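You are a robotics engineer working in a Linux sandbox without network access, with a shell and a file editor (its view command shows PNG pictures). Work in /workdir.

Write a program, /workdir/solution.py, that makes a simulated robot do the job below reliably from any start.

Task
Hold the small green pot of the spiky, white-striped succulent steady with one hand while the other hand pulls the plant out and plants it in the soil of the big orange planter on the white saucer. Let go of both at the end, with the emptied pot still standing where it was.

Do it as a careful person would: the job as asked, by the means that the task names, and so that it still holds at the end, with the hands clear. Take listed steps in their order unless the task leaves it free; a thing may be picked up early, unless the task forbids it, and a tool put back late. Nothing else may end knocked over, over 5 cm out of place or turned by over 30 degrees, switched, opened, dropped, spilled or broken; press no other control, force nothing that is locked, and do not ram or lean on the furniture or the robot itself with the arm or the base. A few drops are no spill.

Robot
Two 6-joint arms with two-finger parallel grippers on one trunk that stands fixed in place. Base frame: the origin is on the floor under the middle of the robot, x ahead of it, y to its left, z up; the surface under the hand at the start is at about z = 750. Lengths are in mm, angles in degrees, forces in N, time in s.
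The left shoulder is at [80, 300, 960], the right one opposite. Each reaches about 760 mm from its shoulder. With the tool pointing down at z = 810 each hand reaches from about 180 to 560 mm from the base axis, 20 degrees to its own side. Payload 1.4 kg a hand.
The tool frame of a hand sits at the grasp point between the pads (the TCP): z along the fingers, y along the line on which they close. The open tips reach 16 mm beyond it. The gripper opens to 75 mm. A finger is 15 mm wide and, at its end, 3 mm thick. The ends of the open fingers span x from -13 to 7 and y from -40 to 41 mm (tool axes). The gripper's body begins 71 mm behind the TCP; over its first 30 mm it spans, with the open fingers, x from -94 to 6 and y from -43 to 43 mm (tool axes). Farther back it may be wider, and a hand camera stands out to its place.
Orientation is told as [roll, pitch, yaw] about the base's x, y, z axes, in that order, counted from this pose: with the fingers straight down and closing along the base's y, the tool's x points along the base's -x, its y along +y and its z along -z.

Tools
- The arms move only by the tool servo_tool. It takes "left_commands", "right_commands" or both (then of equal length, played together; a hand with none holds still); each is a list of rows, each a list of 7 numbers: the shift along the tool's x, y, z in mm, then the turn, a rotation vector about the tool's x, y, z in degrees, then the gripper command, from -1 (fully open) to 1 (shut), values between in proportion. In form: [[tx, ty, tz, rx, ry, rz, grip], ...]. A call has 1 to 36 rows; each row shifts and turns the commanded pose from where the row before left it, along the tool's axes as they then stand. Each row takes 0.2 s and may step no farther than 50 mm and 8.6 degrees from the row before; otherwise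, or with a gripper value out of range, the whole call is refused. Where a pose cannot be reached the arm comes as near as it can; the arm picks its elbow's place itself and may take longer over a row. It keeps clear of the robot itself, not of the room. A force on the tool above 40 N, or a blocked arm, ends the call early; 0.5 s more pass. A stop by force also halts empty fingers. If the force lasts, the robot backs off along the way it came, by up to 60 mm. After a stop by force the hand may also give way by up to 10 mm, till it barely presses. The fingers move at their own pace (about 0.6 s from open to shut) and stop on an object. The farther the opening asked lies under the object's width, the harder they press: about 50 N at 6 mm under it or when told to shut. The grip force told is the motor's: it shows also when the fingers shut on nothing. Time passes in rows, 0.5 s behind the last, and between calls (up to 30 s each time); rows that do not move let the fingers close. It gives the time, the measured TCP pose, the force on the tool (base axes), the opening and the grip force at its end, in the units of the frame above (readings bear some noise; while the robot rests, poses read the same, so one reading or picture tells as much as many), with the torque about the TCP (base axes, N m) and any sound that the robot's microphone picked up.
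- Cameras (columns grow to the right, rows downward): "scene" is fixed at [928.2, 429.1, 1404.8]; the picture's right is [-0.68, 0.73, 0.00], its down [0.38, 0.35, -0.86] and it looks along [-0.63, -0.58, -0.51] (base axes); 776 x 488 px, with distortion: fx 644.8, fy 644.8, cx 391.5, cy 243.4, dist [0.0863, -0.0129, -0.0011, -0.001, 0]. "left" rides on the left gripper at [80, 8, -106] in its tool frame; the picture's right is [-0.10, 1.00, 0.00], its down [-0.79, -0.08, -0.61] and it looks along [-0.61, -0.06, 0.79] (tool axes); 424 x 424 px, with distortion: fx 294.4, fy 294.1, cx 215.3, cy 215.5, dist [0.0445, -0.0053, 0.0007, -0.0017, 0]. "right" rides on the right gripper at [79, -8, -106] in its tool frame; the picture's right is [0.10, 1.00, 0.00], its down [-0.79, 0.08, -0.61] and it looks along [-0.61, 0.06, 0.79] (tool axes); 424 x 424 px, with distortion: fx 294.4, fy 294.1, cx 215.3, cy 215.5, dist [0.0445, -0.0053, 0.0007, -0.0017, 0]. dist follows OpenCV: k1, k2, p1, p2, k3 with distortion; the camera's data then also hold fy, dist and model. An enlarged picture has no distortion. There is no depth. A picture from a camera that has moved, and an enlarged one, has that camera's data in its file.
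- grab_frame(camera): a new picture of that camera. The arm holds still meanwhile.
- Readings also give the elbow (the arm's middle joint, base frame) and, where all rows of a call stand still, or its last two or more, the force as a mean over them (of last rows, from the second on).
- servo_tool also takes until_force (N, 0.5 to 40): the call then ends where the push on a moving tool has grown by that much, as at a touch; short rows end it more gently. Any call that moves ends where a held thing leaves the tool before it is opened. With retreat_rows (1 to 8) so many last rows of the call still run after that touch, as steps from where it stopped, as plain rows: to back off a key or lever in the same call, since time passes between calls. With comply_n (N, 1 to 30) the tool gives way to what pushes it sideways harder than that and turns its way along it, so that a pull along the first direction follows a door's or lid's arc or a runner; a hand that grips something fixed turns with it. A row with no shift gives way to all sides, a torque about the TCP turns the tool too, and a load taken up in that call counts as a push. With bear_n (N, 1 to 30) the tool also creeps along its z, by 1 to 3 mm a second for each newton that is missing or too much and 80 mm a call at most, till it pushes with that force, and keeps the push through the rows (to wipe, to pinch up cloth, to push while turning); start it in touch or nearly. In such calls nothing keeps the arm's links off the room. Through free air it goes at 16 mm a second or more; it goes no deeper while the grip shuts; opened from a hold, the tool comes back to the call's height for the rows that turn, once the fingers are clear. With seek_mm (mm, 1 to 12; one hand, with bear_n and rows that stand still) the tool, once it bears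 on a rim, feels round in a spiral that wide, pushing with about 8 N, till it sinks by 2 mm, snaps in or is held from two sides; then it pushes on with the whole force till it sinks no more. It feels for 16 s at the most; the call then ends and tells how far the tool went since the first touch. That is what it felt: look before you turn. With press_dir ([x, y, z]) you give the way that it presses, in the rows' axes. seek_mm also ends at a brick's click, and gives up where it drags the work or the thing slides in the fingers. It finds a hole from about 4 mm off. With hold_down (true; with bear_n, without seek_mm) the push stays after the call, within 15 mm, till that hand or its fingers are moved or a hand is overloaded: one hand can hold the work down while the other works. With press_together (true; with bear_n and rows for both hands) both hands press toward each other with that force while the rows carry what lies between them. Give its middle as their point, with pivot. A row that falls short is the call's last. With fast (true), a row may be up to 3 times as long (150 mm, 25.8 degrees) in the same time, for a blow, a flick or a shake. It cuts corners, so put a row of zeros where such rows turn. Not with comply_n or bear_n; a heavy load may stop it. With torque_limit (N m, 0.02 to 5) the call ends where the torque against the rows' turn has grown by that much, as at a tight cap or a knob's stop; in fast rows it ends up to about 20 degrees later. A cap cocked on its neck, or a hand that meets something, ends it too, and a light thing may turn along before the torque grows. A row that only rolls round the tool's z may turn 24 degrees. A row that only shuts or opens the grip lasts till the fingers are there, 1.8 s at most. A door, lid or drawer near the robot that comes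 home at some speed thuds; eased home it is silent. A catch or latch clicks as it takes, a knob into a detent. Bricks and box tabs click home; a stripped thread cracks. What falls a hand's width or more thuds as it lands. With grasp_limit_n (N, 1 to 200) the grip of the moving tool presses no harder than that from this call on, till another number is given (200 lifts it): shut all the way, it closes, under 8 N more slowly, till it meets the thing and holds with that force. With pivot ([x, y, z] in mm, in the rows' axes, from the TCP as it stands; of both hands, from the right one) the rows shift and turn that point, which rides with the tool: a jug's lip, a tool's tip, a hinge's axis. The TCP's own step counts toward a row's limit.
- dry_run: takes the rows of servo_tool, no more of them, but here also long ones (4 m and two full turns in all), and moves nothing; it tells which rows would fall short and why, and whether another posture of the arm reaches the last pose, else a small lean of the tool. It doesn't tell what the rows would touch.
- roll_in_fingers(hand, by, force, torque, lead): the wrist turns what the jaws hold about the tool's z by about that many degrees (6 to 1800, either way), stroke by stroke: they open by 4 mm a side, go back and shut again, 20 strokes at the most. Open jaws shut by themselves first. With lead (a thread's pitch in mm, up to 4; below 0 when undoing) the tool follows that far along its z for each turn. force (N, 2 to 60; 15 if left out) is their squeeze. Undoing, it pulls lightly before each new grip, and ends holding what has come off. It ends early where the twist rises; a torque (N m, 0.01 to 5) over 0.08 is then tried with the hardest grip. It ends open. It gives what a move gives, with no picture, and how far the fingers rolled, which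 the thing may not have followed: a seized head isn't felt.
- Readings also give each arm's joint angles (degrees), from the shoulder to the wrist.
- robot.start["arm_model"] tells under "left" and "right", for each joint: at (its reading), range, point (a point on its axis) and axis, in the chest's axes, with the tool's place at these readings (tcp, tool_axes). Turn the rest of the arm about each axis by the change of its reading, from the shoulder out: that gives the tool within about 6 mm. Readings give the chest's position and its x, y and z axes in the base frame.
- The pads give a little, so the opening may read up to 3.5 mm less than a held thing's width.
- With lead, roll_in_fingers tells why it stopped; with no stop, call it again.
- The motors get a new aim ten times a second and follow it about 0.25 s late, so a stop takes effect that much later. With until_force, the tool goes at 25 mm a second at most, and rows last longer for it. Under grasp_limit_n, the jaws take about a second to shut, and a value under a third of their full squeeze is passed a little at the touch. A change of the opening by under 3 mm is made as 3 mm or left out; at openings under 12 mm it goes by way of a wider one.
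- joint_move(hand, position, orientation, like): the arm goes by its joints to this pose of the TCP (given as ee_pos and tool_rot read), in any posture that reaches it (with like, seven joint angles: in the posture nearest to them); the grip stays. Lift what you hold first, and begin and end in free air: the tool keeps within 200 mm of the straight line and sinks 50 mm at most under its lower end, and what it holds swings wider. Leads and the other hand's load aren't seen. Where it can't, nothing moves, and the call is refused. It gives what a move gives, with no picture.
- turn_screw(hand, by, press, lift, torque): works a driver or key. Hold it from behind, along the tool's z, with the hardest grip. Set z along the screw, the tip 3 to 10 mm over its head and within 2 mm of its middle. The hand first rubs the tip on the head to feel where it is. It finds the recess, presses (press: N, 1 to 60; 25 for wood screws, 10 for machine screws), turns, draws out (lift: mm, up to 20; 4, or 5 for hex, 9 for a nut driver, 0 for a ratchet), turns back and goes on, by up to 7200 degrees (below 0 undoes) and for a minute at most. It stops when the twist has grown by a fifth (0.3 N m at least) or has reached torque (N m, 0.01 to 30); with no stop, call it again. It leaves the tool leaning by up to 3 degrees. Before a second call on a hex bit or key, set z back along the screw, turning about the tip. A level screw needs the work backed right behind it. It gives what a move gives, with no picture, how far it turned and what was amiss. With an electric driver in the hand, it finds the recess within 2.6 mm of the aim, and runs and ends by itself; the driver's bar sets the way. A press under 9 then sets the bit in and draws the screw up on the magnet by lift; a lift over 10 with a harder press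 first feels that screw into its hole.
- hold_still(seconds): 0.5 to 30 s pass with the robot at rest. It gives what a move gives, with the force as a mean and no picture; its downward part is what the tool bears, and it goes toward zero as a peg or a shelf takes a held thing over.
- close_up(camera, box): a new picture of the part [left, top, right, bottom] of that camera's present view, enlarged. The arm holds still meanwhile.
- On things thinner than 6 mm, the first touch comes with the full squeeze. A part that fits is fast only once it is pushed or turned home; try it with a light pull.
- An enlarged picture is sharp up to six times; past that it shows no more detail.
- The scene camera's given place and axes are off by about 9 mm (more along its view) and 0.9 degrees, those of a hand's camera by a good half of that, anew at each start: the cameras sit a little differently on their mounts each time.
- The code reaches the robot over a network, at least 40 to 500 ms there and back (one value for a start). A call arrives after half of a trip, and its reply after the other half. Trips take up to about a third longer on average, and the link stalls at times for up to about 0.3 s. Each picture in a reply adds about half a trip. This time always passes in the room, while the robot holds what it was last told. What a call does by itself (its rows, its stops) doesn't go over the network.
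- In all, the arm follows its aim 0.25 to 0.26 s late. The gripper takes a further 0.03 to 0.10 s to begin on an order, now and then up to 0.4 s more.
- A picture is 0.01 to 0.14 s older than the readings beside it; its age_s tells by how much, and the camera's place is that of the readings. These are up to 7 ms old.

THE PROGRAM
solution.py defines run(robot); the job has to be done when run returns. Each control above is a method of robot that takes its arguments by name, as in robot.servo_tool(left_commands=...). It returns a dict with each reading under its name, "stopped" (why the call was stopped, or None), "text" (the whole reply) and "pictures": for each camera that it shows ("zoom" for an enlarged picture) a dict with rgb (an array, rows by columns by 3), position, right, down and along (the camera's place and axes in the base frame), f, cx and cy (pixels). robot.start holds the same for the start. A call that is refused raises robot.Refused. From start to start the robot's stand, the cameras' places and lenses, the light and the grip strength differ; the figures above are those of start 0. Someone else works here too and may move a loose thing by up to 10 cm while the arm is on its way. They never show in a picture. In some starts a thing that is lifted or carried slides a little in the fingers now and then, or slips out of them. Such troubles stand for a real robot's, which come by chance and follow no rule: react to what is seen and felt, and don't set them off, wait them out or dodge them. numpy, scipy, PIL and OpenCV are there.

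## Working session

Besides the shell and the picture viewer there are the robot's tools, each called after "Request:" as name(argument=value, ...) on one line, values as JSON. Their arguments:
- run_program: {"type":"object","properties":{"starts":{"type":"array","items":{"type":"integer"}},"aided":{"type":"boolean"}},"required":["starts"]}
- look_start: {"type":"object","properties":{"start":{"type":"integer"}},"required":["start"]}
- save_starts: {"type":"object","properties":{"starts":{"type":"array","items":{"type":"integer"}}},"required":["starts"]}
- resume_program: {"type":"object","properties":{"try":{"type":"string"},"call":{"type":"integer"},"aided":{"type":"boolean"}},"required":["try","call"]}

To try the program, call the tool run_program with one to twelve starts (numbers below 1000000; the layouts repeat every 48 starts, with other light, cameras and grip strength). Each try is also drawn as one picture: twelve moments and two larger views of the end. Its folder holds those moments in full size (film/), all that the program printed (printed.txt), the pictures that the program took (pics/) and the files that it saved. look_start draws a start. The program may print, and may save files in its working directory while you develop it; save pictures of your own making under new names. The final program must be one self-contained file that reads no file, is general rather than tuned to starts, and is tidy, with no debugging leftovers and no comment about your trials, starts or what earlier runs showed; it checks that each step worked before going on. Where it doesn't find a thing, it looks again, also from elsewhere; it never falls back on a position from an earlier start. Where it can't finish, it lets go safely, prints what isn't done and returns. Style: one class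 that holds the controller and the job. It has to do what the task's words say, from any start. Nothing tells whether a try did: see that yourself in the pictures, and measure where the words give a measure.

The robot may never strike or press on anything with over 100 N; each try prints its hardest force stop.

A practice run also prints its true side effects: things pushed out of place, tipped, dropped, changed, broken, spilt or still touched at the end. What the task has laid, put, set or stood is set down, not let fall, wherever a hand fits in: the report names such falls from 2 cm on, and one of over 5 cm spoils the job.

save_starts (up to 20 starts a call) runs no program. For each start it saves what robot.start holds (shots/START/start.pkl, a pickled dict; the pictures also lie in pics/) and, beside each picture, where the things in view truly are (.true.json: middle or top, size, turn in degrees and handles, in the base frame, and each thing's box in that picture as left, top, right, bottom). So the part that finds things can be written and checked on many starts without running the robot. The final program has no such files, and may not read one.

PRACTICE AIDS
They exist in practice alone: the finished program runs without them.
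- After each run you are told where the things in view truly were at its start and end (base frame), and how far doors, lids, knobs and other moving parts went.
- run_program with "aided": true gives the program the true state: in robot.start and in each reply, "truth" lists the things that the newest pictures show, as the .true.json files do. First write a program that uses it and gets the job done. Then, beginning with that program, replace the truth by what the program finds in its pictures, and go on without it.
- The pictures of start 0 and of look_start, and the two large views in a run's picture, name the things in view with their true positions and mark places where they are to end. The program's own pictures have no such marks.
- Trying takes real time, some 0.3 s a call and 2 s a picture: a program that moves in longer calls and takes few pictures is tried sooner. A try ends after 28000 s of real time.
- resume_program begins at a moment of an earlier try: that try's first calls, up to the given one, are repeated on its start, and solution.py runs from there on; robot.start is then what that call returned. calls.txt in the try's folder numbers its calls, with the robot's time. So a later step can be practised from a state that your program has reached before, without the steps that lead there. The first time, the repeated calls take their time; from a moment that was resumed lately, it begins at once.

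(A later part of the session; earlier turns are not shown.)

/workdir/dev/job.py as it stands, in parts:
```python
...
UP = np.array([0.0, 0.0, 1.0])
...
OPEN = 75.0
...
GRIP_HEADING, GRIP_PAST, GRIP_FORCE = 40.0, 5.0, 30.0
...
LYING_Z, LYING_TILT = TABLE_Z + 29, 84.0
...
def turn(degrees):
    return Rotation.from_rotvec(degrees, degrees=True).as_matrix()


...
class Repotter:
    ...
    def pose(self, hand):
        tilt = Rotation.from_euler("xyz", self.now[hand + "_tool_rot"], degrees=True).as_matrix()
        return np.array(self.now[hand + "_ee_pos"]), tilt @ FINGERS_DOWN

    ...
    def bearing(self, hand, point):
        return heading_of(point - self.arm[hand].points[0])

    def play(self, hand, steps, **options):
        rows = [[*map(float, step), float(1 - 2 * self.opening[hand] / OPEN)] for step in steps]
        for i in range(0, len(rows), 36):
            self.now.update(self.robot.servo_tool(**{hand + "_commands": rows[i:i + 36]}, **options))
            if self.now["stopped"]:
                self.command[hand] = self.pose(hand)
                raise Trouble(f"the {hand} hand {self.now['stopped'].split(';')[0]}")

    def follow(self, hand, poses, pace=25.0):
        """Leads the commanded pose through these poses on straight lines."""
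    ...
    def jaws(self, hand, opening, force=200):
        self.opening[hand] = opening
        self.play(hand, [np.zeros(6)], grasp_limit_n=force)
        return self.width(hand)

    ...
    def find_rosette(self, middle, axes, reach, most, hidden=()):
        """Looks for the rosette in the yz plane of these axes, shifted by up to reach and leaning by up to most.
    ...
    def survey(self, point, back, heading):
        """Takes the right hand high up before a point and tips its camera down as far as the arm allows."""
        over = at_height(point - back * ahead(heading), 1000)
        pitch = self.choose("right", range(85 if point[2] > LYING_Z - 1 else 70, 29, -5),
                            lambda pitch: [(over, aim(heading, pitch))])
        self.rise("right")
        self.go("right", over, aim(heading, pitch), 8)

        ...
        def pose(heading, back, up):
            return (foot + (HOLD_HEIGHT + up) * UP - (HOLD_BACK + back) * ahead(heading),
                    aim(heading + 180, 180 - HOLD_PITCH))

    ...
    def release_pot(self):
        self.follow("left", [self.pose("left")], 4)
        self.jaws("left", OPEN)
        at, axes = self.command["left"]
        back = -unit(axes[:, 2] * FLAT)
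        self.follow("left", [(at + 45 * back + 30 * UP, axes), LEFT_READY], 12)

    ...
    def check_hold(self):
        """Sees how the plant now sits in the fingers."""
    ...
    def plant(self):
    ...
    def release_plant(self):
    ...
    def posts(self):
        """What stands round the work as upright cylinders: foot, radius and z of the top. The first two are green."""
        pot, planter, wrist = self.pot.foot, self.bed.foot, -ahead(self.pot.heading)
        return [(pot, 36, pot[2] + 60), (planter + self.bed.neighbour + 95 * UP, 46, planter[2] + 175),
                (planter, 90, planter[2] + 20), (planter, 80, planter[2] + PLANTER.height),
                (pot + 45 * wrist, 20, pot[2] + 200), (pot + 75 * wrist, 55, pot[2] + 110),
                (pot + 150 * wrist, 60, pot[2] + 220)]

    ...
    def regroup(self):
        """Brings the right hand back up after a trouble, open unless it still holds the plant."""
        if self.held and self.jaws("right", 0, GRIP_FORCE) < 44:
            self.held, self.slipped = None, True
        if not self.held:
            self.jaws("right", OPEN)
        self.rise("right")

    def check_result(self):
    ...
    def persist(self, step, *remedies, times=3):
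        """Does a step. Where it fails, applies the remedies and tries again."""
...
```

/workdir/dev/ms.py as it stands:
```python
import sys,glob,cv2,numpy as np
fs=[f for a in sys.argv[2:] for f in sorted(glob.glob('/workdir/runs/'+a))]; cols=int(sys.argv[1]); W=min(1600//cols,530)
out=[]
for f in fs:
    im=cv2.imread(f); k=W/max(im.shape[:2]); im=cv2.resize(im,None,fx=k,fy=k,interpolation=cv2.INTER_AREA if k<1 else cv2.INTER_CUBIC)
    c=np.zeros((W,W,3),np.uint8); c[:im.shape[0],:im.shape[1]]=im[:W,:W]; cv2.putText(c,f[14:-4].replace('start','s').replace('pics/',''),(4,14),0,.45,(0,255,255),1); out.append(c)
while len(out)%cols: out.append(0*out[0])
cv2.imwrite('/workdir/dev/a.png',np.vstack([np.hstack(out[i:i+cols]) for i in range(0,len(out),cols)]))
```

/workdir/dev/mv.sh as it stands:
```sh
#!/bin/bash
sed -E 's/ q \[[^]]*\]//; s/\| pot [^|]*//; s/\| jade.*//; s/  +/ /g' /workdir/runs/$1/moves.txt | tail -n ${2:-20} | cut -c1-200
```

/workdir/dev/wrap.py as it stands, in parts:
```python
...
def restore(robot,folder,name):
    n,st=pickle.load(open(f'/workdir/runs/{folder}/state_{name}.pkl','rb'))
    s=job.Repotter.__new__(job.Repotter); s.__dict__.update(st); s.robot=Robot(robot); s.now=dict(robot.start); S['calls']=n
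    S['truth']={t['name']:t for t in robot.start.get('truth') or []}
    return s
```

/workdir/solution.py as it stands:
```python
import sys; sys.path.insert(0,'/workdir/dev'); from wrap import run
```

```bash
cd /workdir; cat > dev/sm.sh <<'E'
#!/bin/bash
for d in "$@"; do echo "$(basename $d): $(grep -E '\] (hold_pot|shut_on|check_hold|plant|regroup|put_down|end) |RAISED|STOPPED' $d/log.txt | sed -E 's/.*\] ([a-z_]+) RAISED ([A-Za-z]+\([^)]*\)).*/\1 \2;/; s/.*STOPPED (.{50}).*/STOP \1;/; s/.*\] ([a-z_]+) (-> None ([0-9.]+) ([0-9]*))?.*pot \[[^]]*\] y[-0-9]+ (t[0-9]+) .*\| plant \[[^]]*\] y[-0-9]+ (t[0-9]+) (z[0-9]+) \| jade \[[^]]*\] y[-0-9]+ (t[0-9]+).*/\1 \3 \4 \6 \7 p\5 j\8;/; s/ [pj]t[0-2]\b//g' | tr '\n' ' ' | sed -E 's/  +/ /g')"; done
E
chmod +x dev/sm.sh; dev/sm.sh runs/031*; grep -h -e rosette -e check_hold runs/031*/log.txt | cut -c1-110; python3 dev/ms.py 4 '031*/r*.png'
```

```text
031_start10: hold_pot 74.50 t1 z753; shut_on 56.60 25 t3 z753; check_hold 56.40 25 t2 z961; plant 55.00 25 t4 z788; check_result Trouble("the plant isn't seen standing in the planter"); check_result Trouble("the plant isn't seen standing in the planter"); regroup 75.00 t7 z795; end t7 z795; 
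031_start19: hold_pot 74.90 t0 z753; shut_on 57.30 22 t3 z752; check_hold 57.30 22 t3 z939; plant 54.60 22 t11 z788; check_result Trouble("the plant isn't seen standing in the planter"); check_result Trouble("the plant isn't seen standing in the planter"); regroup 74.50 t12 z793; end t12 z793; 
031_start20: hold_pot 74.90 t1 z753; shut_on 56.60 25 t3 z752; check_hold 56.60 25 t2 z952; plant 55.00 25 t4 z788; check_result Trouble("the plant isn't seen standing in the planter"); check_result Trouble("the plant isn't seen standing in the planter"); regroup 74.90 t4 z798; end t4 z798; 
031_start28: hold_pot 75.10 t0 z753; shut_on 56.80 25 t2 z752; check_hold 55.70 25 t1 z953; plant 52.20 25 t15 z792; check_result Trouble("the plant isn't seen standing in the planter"); check_result Trouble("the plant isn't seen standing in the planter"); regroup 75.10 t20 z797; end t20 z797; 
[94 #61]     rosette 35 0.72 [-0. -2. -1.] -3
[94 #61] check_hold -> None 56.40 25 [ 2.1 -0.  -3.7] R[-0.1 -0.3 -0.3] pot [510, 96, 780] y-89 t1 z750 | plan
[167 #88]     rosette 45 0.57 [0. 3. 4.] -39
[170 #91]     rosette 50 0.59 [0. 4. 4.] -39
[83 #62]     rosette 35 0.73 [ 0. -2. -0.] -3
[83 #62] check_hold -> None 57.30 22 [ 3.8 -0.  -4.8] R[-0.1  0.2  0.1] pot [609, 148, 780] y-88 t1 z751 | pla
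[151 #91]     rosette 44 0.56 [-0.  7.  2.] -42
[154 #94]     rosette 49 0.43 [0. 4. 7.] -45
[79 #61]     rosette 35 0.70 [-0. -1. -0.] -3
[79 #61] check_hold -> None 56.60 25 [ 2.  -0.  -4.1] R[-0.1 -0.  -0.2] pot [510, 146, 781] y-90 t1 z751 | pla
[146 #89]     rosette 45 0.72 [ 0. -7.  7.] 45
[149 #92]     rosette 50 0.70 [ 0. -7.  6.] 45
[79 #59]     rosette 35 0.70 [ 0. -3. -1.] -6
[79 #59] check_hold -> None 55.70 25 [ 2.5 -0.  -3.7] R[-1.2 -0.1 -0.2] pot [512, 97, 779] y-90 t0 z750 | plan
[147 #85]     rosette 44 0.73 [-0. -3. 11.] 45
[150 #88]     rosette 49 0.72 [-0. -2.  9.] 45
```

View /workdir/dev/a.png

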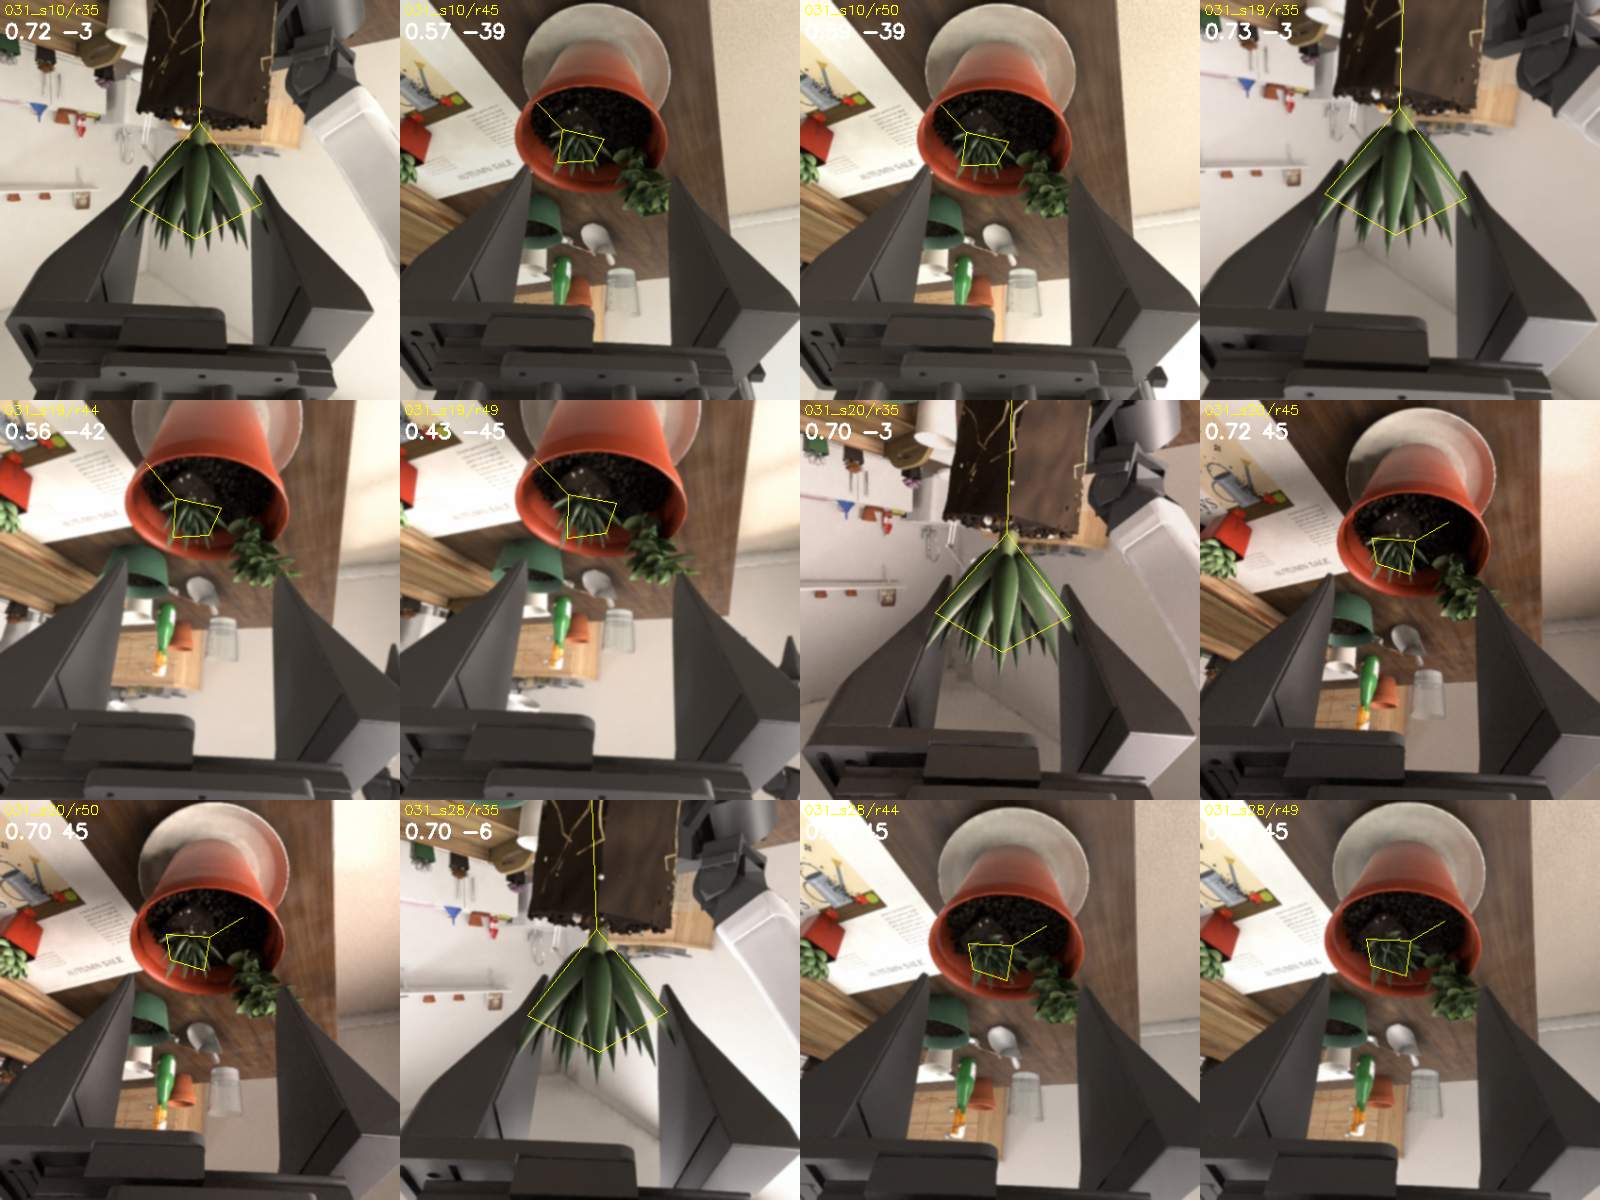

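```bash
cd /workdir; dev/mv.sh 031_start28 22 | head -14; ls runs/031_start28/state_[0-9]*; cat > dev/exp10.py <<'E'
import wrap as W,job,numpy as np
from job import *
def run(robot):
    P=eval(open('/workdir/dev/params.txt').read())
    s=W.restore(robot,P['folder'],'check_planter'); print(P)
    job.TWIST=P.get('twist',15)
    try:
        if 'force' in P: s.jaws('right',0,P['force'])
        s.plant()
    except Trouble as t: print(t)
    s.follow("right", [s.pose("right")], 5); s.jaws("right", OPEN); s.jaws("right", OPEN)
E
echo "import sys; sys.path.insert(0,'/workdir/dev'); from exp10 import run" > solution.py; grep check_planter runs/031_start{28,19}/log.txt | cut -c1-60; echo "dict(folder='031_start28',twist=0.1)" > dev/params.txt
```

```text
[79 #58] r 14 p [ 453. 45.4 1039.7] c-p [ 1.5 0.6 15.3] rot [ 1.1 -1.3 -0.2] F [ 1. -1.5 -4.1] w 55.7 | plant [445, 31, 1007] y-93 t1 z953 
[86 #62] r 18 p [ 525.2 -152.7 1053.5] c-p [ 2.9 -0.5 1.5] rot [ 0.3 -0.4 0.6] F [-5. 0.4 -3.4] w 55.7 | plant [523, -167, 1022] y-70 t2 z967 
[88 #63] r 7 p [ 525.4 -152.7 988.7] c-p [ 2.7 -0.5 -3.6] rot [ 0.3 -0.2 0.4] F [0.7 0. 0.8] w 54.8 | plant [524, -169, 958] y-72 t1 z904 
[90 #64] r 6 p [ 524.8 -153.4 935.5] c-p [ 3.3 0.2 -2.4] rot [ 0.3 -0.3 0.4] F [ 0.9 -0.8 2.2] w 54.8 | plant [523, -169, 905] y-72 t1 z851 
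[95 #66] r 21 p [ 525.9 -149.6 921. ] c-p [ 3.5 -3.2 0.1] rot [-0.2 -0.3 0.5] F [-4.7 1.9 -2.2] w 54.5 | plant [528, -163, 892] y-73 t5 z835 
[101 #68] r 21 p [ 528.2 -151.3 910.8] c-p [ 0.9 -3.4 -1.7] rot [-0.2 0.2 0.4] F [0.6 0.3 0.3] w 54.2 | plant [532, -165, 883] y-73 t8 z825 
[107 #70] r 23 p [ 525.6 -149.4 899.9] c-p [ 3.5 -5.3 -2.8] rot [-0.3 -0.1 0.1] F [-5.9 1. 0.6] w 53.1 | plant [532, -165, 876] y-74 t11 z818 
[112 #71] r 24 p [ 527.1 -149.4 889.9] c-p [ 1.5 -5.2 -4.8] rot [-0.3 0.6 0.2] F [-5. 0.6 0.9] w 53.1 | plant [534, -165, 866] y-74 t12 z808 
[118 #72] r 24 p [ 527.1 -150.4 879.9] c-p [ 1.7 -4.8 -6.8] rot [-1. 0.6 -0.1] F [-5.2 0.3 0.7] w 52.2 | plant [536, -167, 858] y-75 t15 z799 
[123 #73] r 24 p [ 527.6 -150.6 875.7] c-p [ 1.4 -5.4 -9. ] rot [-0.9 0.8 -0.5] F [-6.4 1.3 1.9] w 52.2 | plant [537, -167, 855] y-75 t15 z795 
[129 #74] r 24 p [ 527.9 -150.4 873.2] c-p [ 1.3 -6. -8.6] rot [-1.1 0.9 -0.5] F [-5.4 1.5 2.4] w 52.2 | plant [537, -167, 852] y-75 t15 z792 
[130 #75] r 3 p [ 527.3 -148.5 874.6] c-p [ 0.6 -1.9 -1.4] rot [-0.2 -0. -0.2] F [ 0.4 0. -1. ] w 52.2 | plant [537, -166, 853] y-75 t15 z793 
[131 #76] r 1 p [ 530.5 -149.6 876.5] c-p [-2.6 -0.8 -3.3] rot [-0.2 0.9 0. ] F [ 1.3 -0.2 -1. ] w 74.8 | plant [532, -163, 859] y-74 t18 z798 
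[133 #77] r 6 p [ 528.1 -151.4 892.7] c-p [2.4 1.8 8.8] rot [ 0.4 -0.8 0.5] F [-4.2 -0.7 -2.4] w 75.1 | plant [531, -163, 859] y-74 t19 z798 
runs/031_start28/state_21.pkl
runs/031_start28/state_36.pkl
runs/031_start28/state_51.pkl
runs/031_start28/state_58.pkl
runs/031_start28/state_59.pkl
runs/031_start28/state_61.pkl
runs/031_start28/state_74.pkl
runs/031_start28/state_79.pkl
runs/031_start28/state_82.pkl
runs/031_start28/state_89.pkl
runs/031_start28/log.txt:[79 #61] check_planter -> None 55.7
runs/031_start19/log.txt:[83 #64] check_planter -> None 57.3
```

Request:
resume_program(try="031_start28", call=61, aided=true)

```text
start 28: the program ran to its end; ended at 109 s after 18 calls; force stops 0; side effects: pot spare is still touched; crassula green is still touched; haworthia is still touched; picture: runs/032_start28/film.png
truly, at the start (base frame, mm): zebra haworthia nursery pot middle [510.0, 100.0, 779.0], turned -90.0 degrees; zebra haworthia middle [510.0, 98.0, 806.0], turned -90.0 degrees; terracotta-coloured planter middle [515.0, -149.0, 815.0], turned -90.0 degrees; jade crassula middle [472.0, -101.0, 841.0], turned -90.0 degrees; white saucer middle [510.0, -150.0, 761.0], turned -90.0 degrees; metal scoop middle [695.0, 300.0, 771.0], turned 82.0 degrees; dusty empty nursery pot middle [734.0, -408.0, 773.0], turned -82.0 degrees; spoon middle [772.0, 300.0, 759.0], turned -84.0 degrees; green echeveria middle [805.0, -181.0, 801.0], turned -89.0 degrees; watering jug middle [735.0, 585.0, 822.0], turned 110.0 degrees; green echeveria nursery pot middle [809.0, -179.0, 779.0], turned -89.0 degrees; potting mix tub middle [775.0, 85.0, 785.0], turned -90.0 degrees
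truly, at the end (base frame, mm): zebra haworthia nursery pot middle [512.0, 96.0, 779.0], turned -90.0 degrees; zebra haworthia middle [525.0, -169.0, 865.0], turned -71.0 degrees; terracotta-coloured planter middle [515.0, -148.0, 815.0], turned -89.0 degrees; jade crassula middle [471.0, -100.0, 841.0], turned -90.0 degrees; white saucer middle [510.0, -150.0, 761.0], turned -90.0 degrees; metal scoop middle [695.0, 300.0, 771.0], turned 82.0 degrees; potting mix tub middle [775.0, 85.0, 785.0], turned -90.0 degrees; spoon middle [772.0, 300.0, 759.0], turned -84.0 degrees; gravel cup middle [865.0, 230.0, 793.0], turned -90.0 degrees; string-of-tears succulent nursery pot middle [942.0, -183.0, 779.0], turned -93.0 degrees
{'folder': '031_start28', 'twist': 0.1}
```

```bash
cd /workdir; dev/mv.sh 032_start28 22 | cut -d']' -f2-
```

```text
 r 18 p [ 525.2 -152.7 1053.2] c-p [ 2.9 -0.5 1.8] rot [ 0.3 -0.6 0.7] F [-6.4 1.2 -3.6] w 55.7 | plant [523, -167, 1022] y-71 t2 z967 
 r 7 p [ 525.3 -152.7 988.6] c-p [ 2.8 -0.5 -3.5] rot [ 0.3 -0.3 0.7] F [-0.1 -0.5 1.2] w 54.8 | plant [524, -169, 958] y-73 t1 z904 
 r 6 p [ 524.9 -153.1 934.9] c-p [ 3.2 -0.1 -1.8] rot [ 0.4 -0.5 0.6] F [ 2.4 -0.5 2.1] w 54.8 | plant [523, -169, 904] y-73 t1 z850 
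 r 5 p [ 527.8 -152.4 923.8] c-p [ 1.3 -1.1 -2.7] rot [ 0. -0.3 0.5] F [ 0.6 -0.4 2.3] w 54.8 | plant [526, -168, 893] y-72 t1 z839 
 r 5 p [ 529.5 -152.4 917.4] c-p [-0.3 -1.3 -8.3] rot [0.1 0.2 0.4] F [ 0.3 -0.5 1.8] w 54.8 | plant [529, -168, 887] y-72 t1 z833 
 r 5 p [ 530.9 -152.8 907.4] c-p [ -2.1 -3.2 -10.3] rot [-0.2 1.1 -0. ] F [-1.1 -0.2 2.9] w 54.8 | plant [530, -168, 877] y-72 t1 z823 
 r 5 p [ 532.2 -152.3 898.5] c-p [ -3.4 -3.7 -13.4] rot [-0.5 1.5 -0.1] F [-0.1 -0.8 2.6] w 54.8 | plant [532, -167, 868] y-72 t2 z814 
 r 5 p [ 532.6 -151.2 888.6] c-p [ -3.7 -4.9 -15.1] rot [-0.9 2.1 -0.4] F [-1.4 -0.3 2.8] w 54.8 | plant [532, -167, 859] y-72 t2 z804 
 r 5 p [ 533.3 -151.7 881.6] c-p [ -3.9 -4.6 -18. ] rot [-1. 2.3 -0.8] F [-1.8 0.8 3.5] w 54.8 | plant [533, -167, 852] y-71 t1 z797 
 r 5 p [ 533. -151.6 874.9] c-p [ -3.6 -4.6 -18.3] rot [-1.3 2.2 -1. ] F [-1.4 -0.8 4.4] w 54.5 | plant [534, -167, 847] y-72 t4 z791 
 r 5 p [ 533.3 -150.2 874. ] c-p [ -3.9 -6.2 -18.9] rot [-1.6 2.4 -1.1] F [-0.4 -1.6 4.9] w 54.5 | plant [535, -166, 846] y-73 t4 z790 
 r 5 p [ 533.9 -148.3 876.6] c-p [-0.6 -1.9 -2.6] rot [-0.6 0.2 -0.1] F [ 1.3 -0.8 -0.2] w 54.5 | plant [536, -165, 847] y-73 t4 z791 
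 r 1 p [ 534.9 -148.9 876.6] c-p [-1.6 -1.3 -2.6] rot [-0.4 0.6 0. ] F [ 1.8 -0.8 0.5] w 74.5 | plant [525, -169, 865] y-71 t10 z805 
 r 1 p [ 534.8 -148.9 876.6] c-p [-1.5 -1.3 -2.6] rot [-0.4 0.5 -0.1] F [ 2.4 -1.4 0.6] w 74.5 | plant [525, -169, 865] y-71 t10 z805 
```

```bash
cd /workdir; echo "dict(folder='031_start28',twist=7)" > dev/params.txt
```

```text
(no output)
```

Request:
resume_program(try="031_start28", call=61, aided=true)

```text
start 28: the program ran to its end; ended at 118 s after 17 calls; force stops 0; side effects: pot spare is still touched; crassula green is still touched; picture: runs/033_start28/film.png
truly, at the start (base frame, mm): zebra haworthia nursery pot middle [510.0, 100.0, 779.0], turned -90.0 degrees; zebra haworthia middle [510.0, 98.0, 806.0], turned -90.0 degrees; terracotta-coloured planter middle [515.0, -149.0, 815.0], turned -90.0 degrees; jade crassula middle [472.0, -101.0, 841.0], turned -90.0 degrees; white saucer middle [510.0, -150.0, 761.0], turned -90.0 degrees; metal scoop middle [695.0, 300.0, 771.0], turned 82.0 degrees; dusty empty nursery pot middle [734.0, -408.0, 773.0], turned -82.0 degrees; spoon middle [772.0, 300.0, 759.0], turned -84.0 degrees; green echeveria middle [805.0, -181.0, 801.0], turned -89.0 degrees; watering jug middle [735.0, 585.0, 822.0], turned 110.0 degrees; green echeveria nursery pot middle [809.0, -179.0, 779.0], turned -89.0 degrees; potting mix tub middle [775.0, 85.0, 785.0], turned -90.0 degrees
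truly, at the end (base frame, mm): zebra haworthia nursery pot middle [513.0, 96.0, 779.0], turned -90.0 degrees; zebra haworthia middle [525.0, -163.0, 858.0], turned -73.0 degrees; terracotta-coloured planter middle [511.0, -146.0, 815.0], turned -90.0 degrees; jade crassula middle [466.0, -97.0, 842.0], turned -94.0 degrees; white saucer middle [510.0, -150.0, 761.0], turned -90.0 degrees
{'folder': '031_start28', 'twist': 7}
```

```bash
cd /workdir; dev/mv.sh 033_start28 11 | cut -d']' -f2-;  dev/mv.sh 031_start19 22 | head -13| cut -d']' -f2-
```

```text
 r 6 p [ 525.1 -153.2 935.4] c-p [ 3. -0. -2.3] rot [ 0.3 -0.4 0.7] F [ 1. -0.2 2. ] w 55.7 | plant [523, -167, 904] y-71 t2 z849 
 r 13 p [ 526.8 -150.5 921.9] c-p [ 2.5 -2.3 -0.8] rot [ 0. -0.2 0.5] F [-5.3 1.5 0.4] w 55.7 | plant [525, -164, 891] y-70 t2 z836 
 r 13 p [ 527.4 -152.8 912.4] c-p [ 2.3 -1.4 -3.3] rot [-0.2 0.3 0.2] F [-7.7 1. -0.2] w 54.8 | plant [528, -167, 883] y-72 t3 z827 
 r 13 p [ 527.8 -152.4 902.6] c-p [ 1.9 -1.8 -5.5] rot [-0.1 0.7 0.1] F [-6.5 0.7 -0.1] w 54.8 | plant [528, -167, 873] y-72 t3 z818 
 r 13 p [ 527.7 -152.3 891. ] c-p [ 2. -1.9 -5.9] rot [-0.3 0.3 0. ] F [-7.9 0.6 1.5] w 54.2 | plant [530, -166, 863] y-73 t6 z806 
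 r 13 p [ 527.6 -152.5 881.3] c-p [ 2.1 -1.7 -8.2] rot [-0.7 0.6 -0. ] F [-6.4 0.8 2.8] w 54.2 | plant [531, -165, 854] y-73 t8 z796 
 r 13 p [ 528.2 -151.3 875.1] c-p [ 1.5 -2.9 -9.8] rot [-0.7 1.2 -0.1] F [-5.2 1.5 3.4] w 54.2 | plant [532, -164, 848] y-73 t9 z790 
 r 13 p [ 525. -149.5 870.9] c-p [ 4.9 -5.4 -7.2] rot [-1. 0.1 -0.7] F [-8.6 2.3 3.7] w 52.5 | plant [533, -166, 849] y-74 t12 z790 
 r 3 p [ 524.6 -148. 871.9] c-p [ 0.4 -1.5 -1. ] rot [-0.6 0. -0. ] F [ 4.7 -0.2 0.1] w 52.5 | plant [533, -165, 849] y-75 t12 z790 
 r 1 p [ 526.8 -149.1 873. ] c-p [-1.8 -0.4 -2.1] rot [-0.5 0.5 0.1] F [-0.4 -1. -1.2] w 74.5 | plant [525, -163, 858] y-73 t12 z799 
 r 1 p [ 526.8 -149.1 873. ] c-p [-1.8 -0.4 -2.1] rot [-0.5 0.5 0.1] F [ 1.4 -0.4 0.6] w 74.5 | plant [525, -163, 858] y-73 t12 z799 
 r 1 p [627.4 -99.9 990.7] c-p [ 0.2 -0.2 15.5] rot [ 0.7 -2.2 0.3] F [ 5.8 1.7 -0.7] w 56.2 | plant [626, -115, 947] y-66 t3 z892 
 r 1 p [627.7 -99.9 999. ] c-p [-0.1 -0.2 13. ] rot [ 0.8 -1.7 0.3] F [ 7.5 1.5 -0.2] w 56.2 | plant [627, -115, 955] y-66 t3 z900 
 r 7 p [ 626. -100.3 951.5] c-p [ 1.5 0.4 -5.1] rot [0.1 0. 0.1] F [-5.9 -0.3 0.6] w 56.2 | plant [626, -115, 910] y-66 t3 z855 
 r 1 p [625.3 -99.5 947.2] c-p [ 2.3 -0.5 -4.6] rot [ 0.3 -0.2 0.3] F [-5.8 -1.1 0.6] w 56.2 | plant [625, -115, 905] y-66 t3 z850 
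 r 21 p [ 627.6 -100.9 932.7] c-p [ 1.3 0.6 -2.1] rot [ 0.3 -0.2 0.4] F [-9.3 0.1 -0.6] w 56.2 | plant [627, -116, 891] y-66 t3 z836 
 r 21 p [628.2 -99.5 922.3] c-p [ 0.3 1.7 -3.7] rot [0. 0.5 0.6] F [-7.9 0. 0.5] w 55.4 | plant [630, -115, 881] y-68 t5 z824 
 r 21 p [629.2 -99.4 912.8] c-p [-0.7 1.6 -6.2] rot [0.1 0.9 0.5] F [-1.4 0.6 0.7] w 55.0 | plant [632, -115, 872] y-70 t6 z815 
 r 21 p [630.7 -98.5 904.2] c-p [-2.3 0.9 -9.6] rot [-0.2 1.1 0.1] F [-1.3 -0.4 1.4] w 55.0 | plant [634, -114, 864] y-69 t6 z806 
 r 21 p [630.2 -99.8 892.6] c-p [ -2.2 1.9 -10. ] rot [-0.5 1.1 0.2] F [-10.9 -0.1 1.8] w 54.6 | plant [634, -114, 854] y-70 t9 z794 
 r 21 p [630. -99.1 887.4] c-p [ -2.3 1.9 -10.6] rot [-0.2 1.1 0. ] F [-8.3 0. 1. ] w 54.6 | plant [635, -114, 849] y-70 t11 z789 
 r 21 p [630.4 -98.8 886.7] c-p [ -2.7 1.7 -10.4] rot [-0.2 1.3 0.2] F [-7.3 0. 1.1] w 54.6 | plant [636, -113, 849] y-70 t11 z788 
 r 3 p [630.5 -99.7 888.1] c-p [-0.1 0.9 -1.4] rot [ 0.2 0.2 -0.2] F [-4.4 -0.5 0.5] w 54.6 | plant [636, -114, 849] y-70 t11 z789 
 r 1 p [ 631.6 -102.2 888.5] c-p [-1.2 3.4 -1.8] rot [0.2 0.1 0.2] F [-3.5 0.6 0.2] w 74.5 | plant [633, -113, 854] y-70 t11 z793 
```

```bash
cd /workdir; echo "dict(folder='031_start28',twist=15,force=14)" > dev/params.txt
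```

```text
(no output)
```

Request:
resume_program(try="031_start28", call=61, aided=true)

```text
start 28: the program ran to its end; ended at 133 s after 19 calls; force stops 0; side effects: pot spare is still touched; crassula green is still touched; picture: runs/034_start28/film.png
truly, at the start (base frame, mm): zebra haworthia nursery pot middle [510.0, 100.0, 779.0], turned -90.0 degrees; zebra haworthia middle [510.0, 98.0, 806.0], turned -90.0 degrees; terracotta-coloured planter middle [515.0, -149.0, 815.0], turned -90.0 degrees; jade crassula middle [472.0, -101.0, 841.0], turned -90.0 degrees; white saucer middle [510.0, -150.0, 761.0], turned -90.0 degrees; metal scoop middle [695.0, 300.0, 771.0], turned 82.0 degrees; dusty empty nursery pot middle [734.0, -408.0, 773.0], turned -82.0 degrees; spoon middle [772.0, 300.0, 759.0], turned -84.0 degrees; green echeveria middle [805.0, -181.0, 801.0], turned -89.0 degrees; watering jug middle [735.0, 585.0, 822.0], turned 110.0 degrees; green echeveria nursery pot middle [809.0, -179.0, 779.0], turned -89.0 degrees; potting mix tub middle [775.0, 85.0, 785.0], turned -90.0 degrees
truly, at the end (base frame, mm): zebra haworthia nursery pot middle [513.0, 96.0, 779.0], turned -90.0 degrees; zebra haworthia middle [527.0, -163.0, 854.0], turned -73.0 degrees; terracotta-coloured planter middle [512.0, -146.0, 815.0], turned -89.0 degrees; jade crassula middle [467.0, -98.0, 842.0], turned -91.0 degrees; white saucer middle [510.0, -150.0, 761.0], turned -90.0 degrees
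{'folder': '031_start28', 'twist': 15, 'force': 14}
```

```bash
cd /workdir; dev/mv.sh 034_start28 15 | cut -d']' -f2-
```

```text
 r 1 p [ 453.2 45.3 1041. ] c-p [ 1.3 0.7 14. ] rot [ 1.2 -1.4 -0.2] F [-0.5 -1.1 -3.2] w 56.0 | plant [445, 31, 1009] y-93 t1 z955 
 r 18 p [ 524.2 -153. 1052.6] c-p [ 3.9 -0.2 2.4] rot [ 0.4 -0.8 0.5] F [-6.8 0. -3.6] w 56.0 | plant [522, -167, 1021] y-70 t3 z966 
 r 7 p [ 524.6 -152.8 987.2] c-p [ 3.5 -0.4 -2.1] rot [ 0.4 -0.5 0.4] F [ 3. -0.5 1.5] w 56.0 | plant [522, -168, 956] y-70 t2 z901 
 r 6 p [ 526.9 -153.3 936.8] c-p [ 1.2 0.1 -3.7] rot [ 0.4 -0.5 0.5] F [0.6 0.3 1.5] w 56.0 | plant [524, -167, 906] y-70 t2 z851 
 r 1 p [ 526.1 -152.5 932.7] c-p [ 2.1 -1. -2.4] rot [ 0.3 -0.2 0.7] F [ 0.2 -0.5 2.7] w 56.0 | plant [524, -167, 902] y-70 t2 z847 
 r 21 p [ 526. -151.6 920.2] c-p [ 2.7 -2.7 -1.9] rot [ 0. -0.1 0.5] F [-5.9 1.8 -2.2] w 55.1 | plant [525, -166, 889] y-72 t2 z835 
 r 21 p [ 527.8 -153.1 911.2] c-p [ 1.2 -3.7 -4.9] rot [-0.3 0.7 0.4] F [-5.4 0.4 -0.1] w 55.1 | plant [527, -168, 880] y-72 t2 z826 
 r 21 p [ 529.3 -151.6 901.9] c-p [-0.3 -5.2 -7.6] rot [-0.3 1. -0.1] F [-6. -0.2 -0.4] w 55.1 | plant [529, -167, 871] y-72 t2 z817 
 r 24 p [ 530.5 -152.1 890.6] c-p [-1.5 -4.7 -8.3] rot [-0.5 1.5 0.3] F [-4.3 0.1 1.5] w 55.1 | plant [529, -167, 860] y-72 t2 z806 
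 r 24 p [ 530.9 -150.1 881.4] c-p [ -2.1 -6.1 -11.1] rot [-0.7 1.5 -0.2] F [-7.6 0.9 2.2] w 54.8 | plant [531, -166, 852] y-72 t2 z798 
 r 24 p [ 531.8 -150.2 876.1] c-p [ -2.5 -5.7 -13.5] rot [-1. 2. -0.1] F [-4.4 0.7 2.9] w 54.8 | plant [532, -166, 847] y-72 t2 z792 
 r 24 p [ 528.3 -148.8 871.8] c-p [ 1. -6.8 -11.5] rot [-1. 0.9 -0.6] F [-8.5 0.7 1.6] w 53.9 | plant [531, -166, 846] y-73 t5 z789 
 r 3 p [ 528.3 -147.1 873.5] c-p [-0. -1.7 -1.7] rot [-0.5 -0. -0.1] F [ 7.2 0.2 -2.3] w 53.9 | plant [531, -165, 847] y-73 t5 z790 
 r 1 p [ 530.7 -148.1 874.4] c-p [-2.4 -0.7 -2.6] rot [-0.1 0.8 0.1] F [ 1.2 0.6 -0.9] w 74.8 | plant [527, -163, 854] y-73 t3 z799 
 r 1 p [ 530.7 -148.1 874.4] c-p [-2.4 -0.7 -2.6] rot [-0.1 0.8 0.1] F [ 0.8 -0.3 -0.9] w 74.8 | plant [527, -163, 854] y-73 t3 z799 
```

```bash
cd /workdir/dev; cat > ed.py <<'E'
class Ed:
    def __init__(s,f='/workdir/dev/job.py'): s.f=f; s.s=open(f).read()
    def rep(s,a,b):
        assert s.s.count(a)==1,(s.s.count(a),a); s.s=s.s.replace(a,b)
    def cut(s,a,b,new):
        i=s.s.index(a); j=s.s.index(b,i) if b else len(s.s); s.s=s.s[:i]+new+s.s[j:]
    def __enter__(s): return s
    def __exit__(s,t,*a):
        if t is None: open(s.f,'w').write(s.s)
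E
python3 - <<'E'
from ed import Ed
with Ed() as e:
    e.rep('40.0, 5.0, 30.0','40.0, 5.0, 15.0')
    e.rep('''    def survey(self, point, back, heading):
        """Takes the right hand high up before a point and tips its camera down as far as the arm allows."""''','''    def survey(self, point, back, heading, steepest):
        """Takes the right hand high up before a point and tips its camera down toward it."""''')
    e.rep('''range(85 if point[2] > LYING_Z - 1 else 70, 29, -5),
                            lambda''','''range(steepest, 29, -5), lambda''')
    e.rep('self.bearing("right", foot) + 20)','self.bearing("right", foot) + 20, 70)')
    e.rep('self.survey(middle, back, self.bearing("right", middle))','self.survey(middle, back, self.bearing("right", middle), 85)')
    e.rep('self.survey(bed.foot, 110, bed.heading)','self.survey(bed.foot, 110, bed.heading, 60)')
    e.rep('''        match, _, lean = self.find_rosette(middle, turn(bed.heading * UP), 30, 45, self.posts()[1:2])
        if match < 0.1 or abs(lean) > 30:''','''        if self.find_rosette(middle, turn(bed.heading * UP), 20, 0, self.posts()[1:2])[0] < 0.25:''')
E
cat > exp12.py <<'E'
import wrap as W,job,numpy as np
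from job import *
def run(robot):
    P=eval(open('/workdir/dev/params.txt').read())
    s=W.restore(robot,P['folder'],P.get('state','shut_on')); print(P)
    try:
        if 'drop' in P:
            s.jaws('right',0,GRIP_FORCE)
            at,axes=s.command['right']
            s.follow('right',[(at+85*UP,axes),(at+np.array(P['drop'],float),turn(P.get('tip',[0,0,0]))@axes)],8)
            s.opening['right']=OPEN; s.play('right',[np.zeros(6)]*3); s.held=None; s.slipped=True
            s.regroup()
        if P.get('full'): s.persist(s.transplant,s.regroup,times=4); s.release_plant(); s.release_pot(); s.check_result()
        else: getattr(s,P.get('do','take_plant'))(); s.check_hold()
    except Trouble as t: print('TROUBLE',t)
E
cd ..; echo "import sys; sys.path.insert(0,'/workdir/dev'); from exp12 import run" > solution.py; grep -h shut_on runs/031*/log.txt | cut -c1-40; echo "dict(folder='031_start28',drop=[-50,-70,85],tip=[20,0,0])" > dev/params.txt
```

```text
[80 #53] shut_on -> None 56.60 25 [ 1.2 
[69 #52] shut_on -> None 57.30 22 [ 3.8 
[66 #52] shut_on -> None 56.60 25 [ 2.  
[67 #51] shut_on -> None 56.80 25 [ 1.6 
```

Request:
resume_program(try="031_start28", call=51, aided=true)

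```text
start 28: the program ran to its end; ended at 88 s after 14 calls; force stops 0; side effects: pot spare is still touched; haworthia was dropped, not set down; picture: runs/035_start28/film.png
truly, at the start (base frame, mm): zebra haworthia nursery pot middle [510.0, 100.0, 779.0], turned -90.0 degrees; zebra haworthia middle [510.0, 98.0, 806.0], turned -90.0 degrees; terracotta-coloured planter middle [515.0, -149.0, 815.0], turned -90.0 degrees; jade crassula middle [472.0, -101.0, 841.0], turned -90.0 degrees; white saucer middle [510.0, -150.0, 761.0], turned -90.0 degrees; metal scoop middle [695.0, 300.0, 771.0], turned 82.0 degrees; dusty empty nursery pot middle [734.0, -408.0, 773.0], turned -82.0 degrees; spoon middle [772.0, 300.0, 759.0], turned -84.0 degrees; green echeveria middle [805.0, -181.0, 801.0], turned -89.0 degrees; watering jug middle [735.0, 585.0, 822.0], turned 110.0 degrees; green echeveria nursery pot middle [809.0, -179.0, 779.0], turned -89.0 degrees; potting mix tub middle [775.0, 85.0, 785.0], turned -90.0 degrees
truly, at the end (base frame, mm): zebra haworthia nursery pot middle [512.0, 96.0, 779.0], turned -90.0 degrees; zebra haworthia middle [152.0, 166.0, 70.0], turned 157.0 degrees; jade crassula middle [472.0, -101.0, 841.0], turned -90.0 degrees; terracotta-coloured planter middle [515.0, -149.0, 815.0], turned -90.0 degrees; white saucer middle [510.0, -150.0, 761.0], turned -90.0 degrees; metal scoop middle [695.0, 300.0, 771.0], turned 82.0 degrees; potting mix tub middle [775.0, 85.0, 785.0], turned -90.0 degrees; spoon middle [772.0, 300.0, 759.0], turned -84.0 degrees; gravel cup middle [865.0, 230.0, 793.0], turned -90.0 degrees
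{'folder': '031_start28', 'drop': [-50, -70, 85], 'tip': [20, 0, 0]}
TROUBLE the right hand doesn't see the small green pot
```

```bash
cd /workdir; cat > dev/rl.sh <<'E'
#!/bin/bash
d=$(ls -d /workdir/runs/${1:-0}* | tail -1); echo $d
grep -v -e '  fit ' -e ' jaws ' -e ' measure .*lean' -e ' spot ' -e '  rosette ' $d/log.txt | sed -E 's/ -> None//; s/pot \[[^]]*\] y[-0-9]+ (t[0-9]+) z[0-9]+ \| /p\1 /; s/\| jade \[[^]]*\] y[-0-9]+ (t[0-9]+).*/j\1/; s/ [pj]t[0-2]\b//g; s/, / /g; s/  +/ /g; s/\[ /[/g' | cut -c1-190
cd /workdir; python3 dev/ms.py 5 "$(basename $d)/r*.png" 2>/dev/null
E
chmod +x dev/rl.sh; dev/rl.sh
```

```text
/workdir/runs/035_start28
[79 #56] regroup 75.10 plant [152 166 70] y157 t86 z35
[87 #65] measure RAISED Trouble("the right hand doesn't see the small green pot") plant [152 166 70] y157 t86 z35
```

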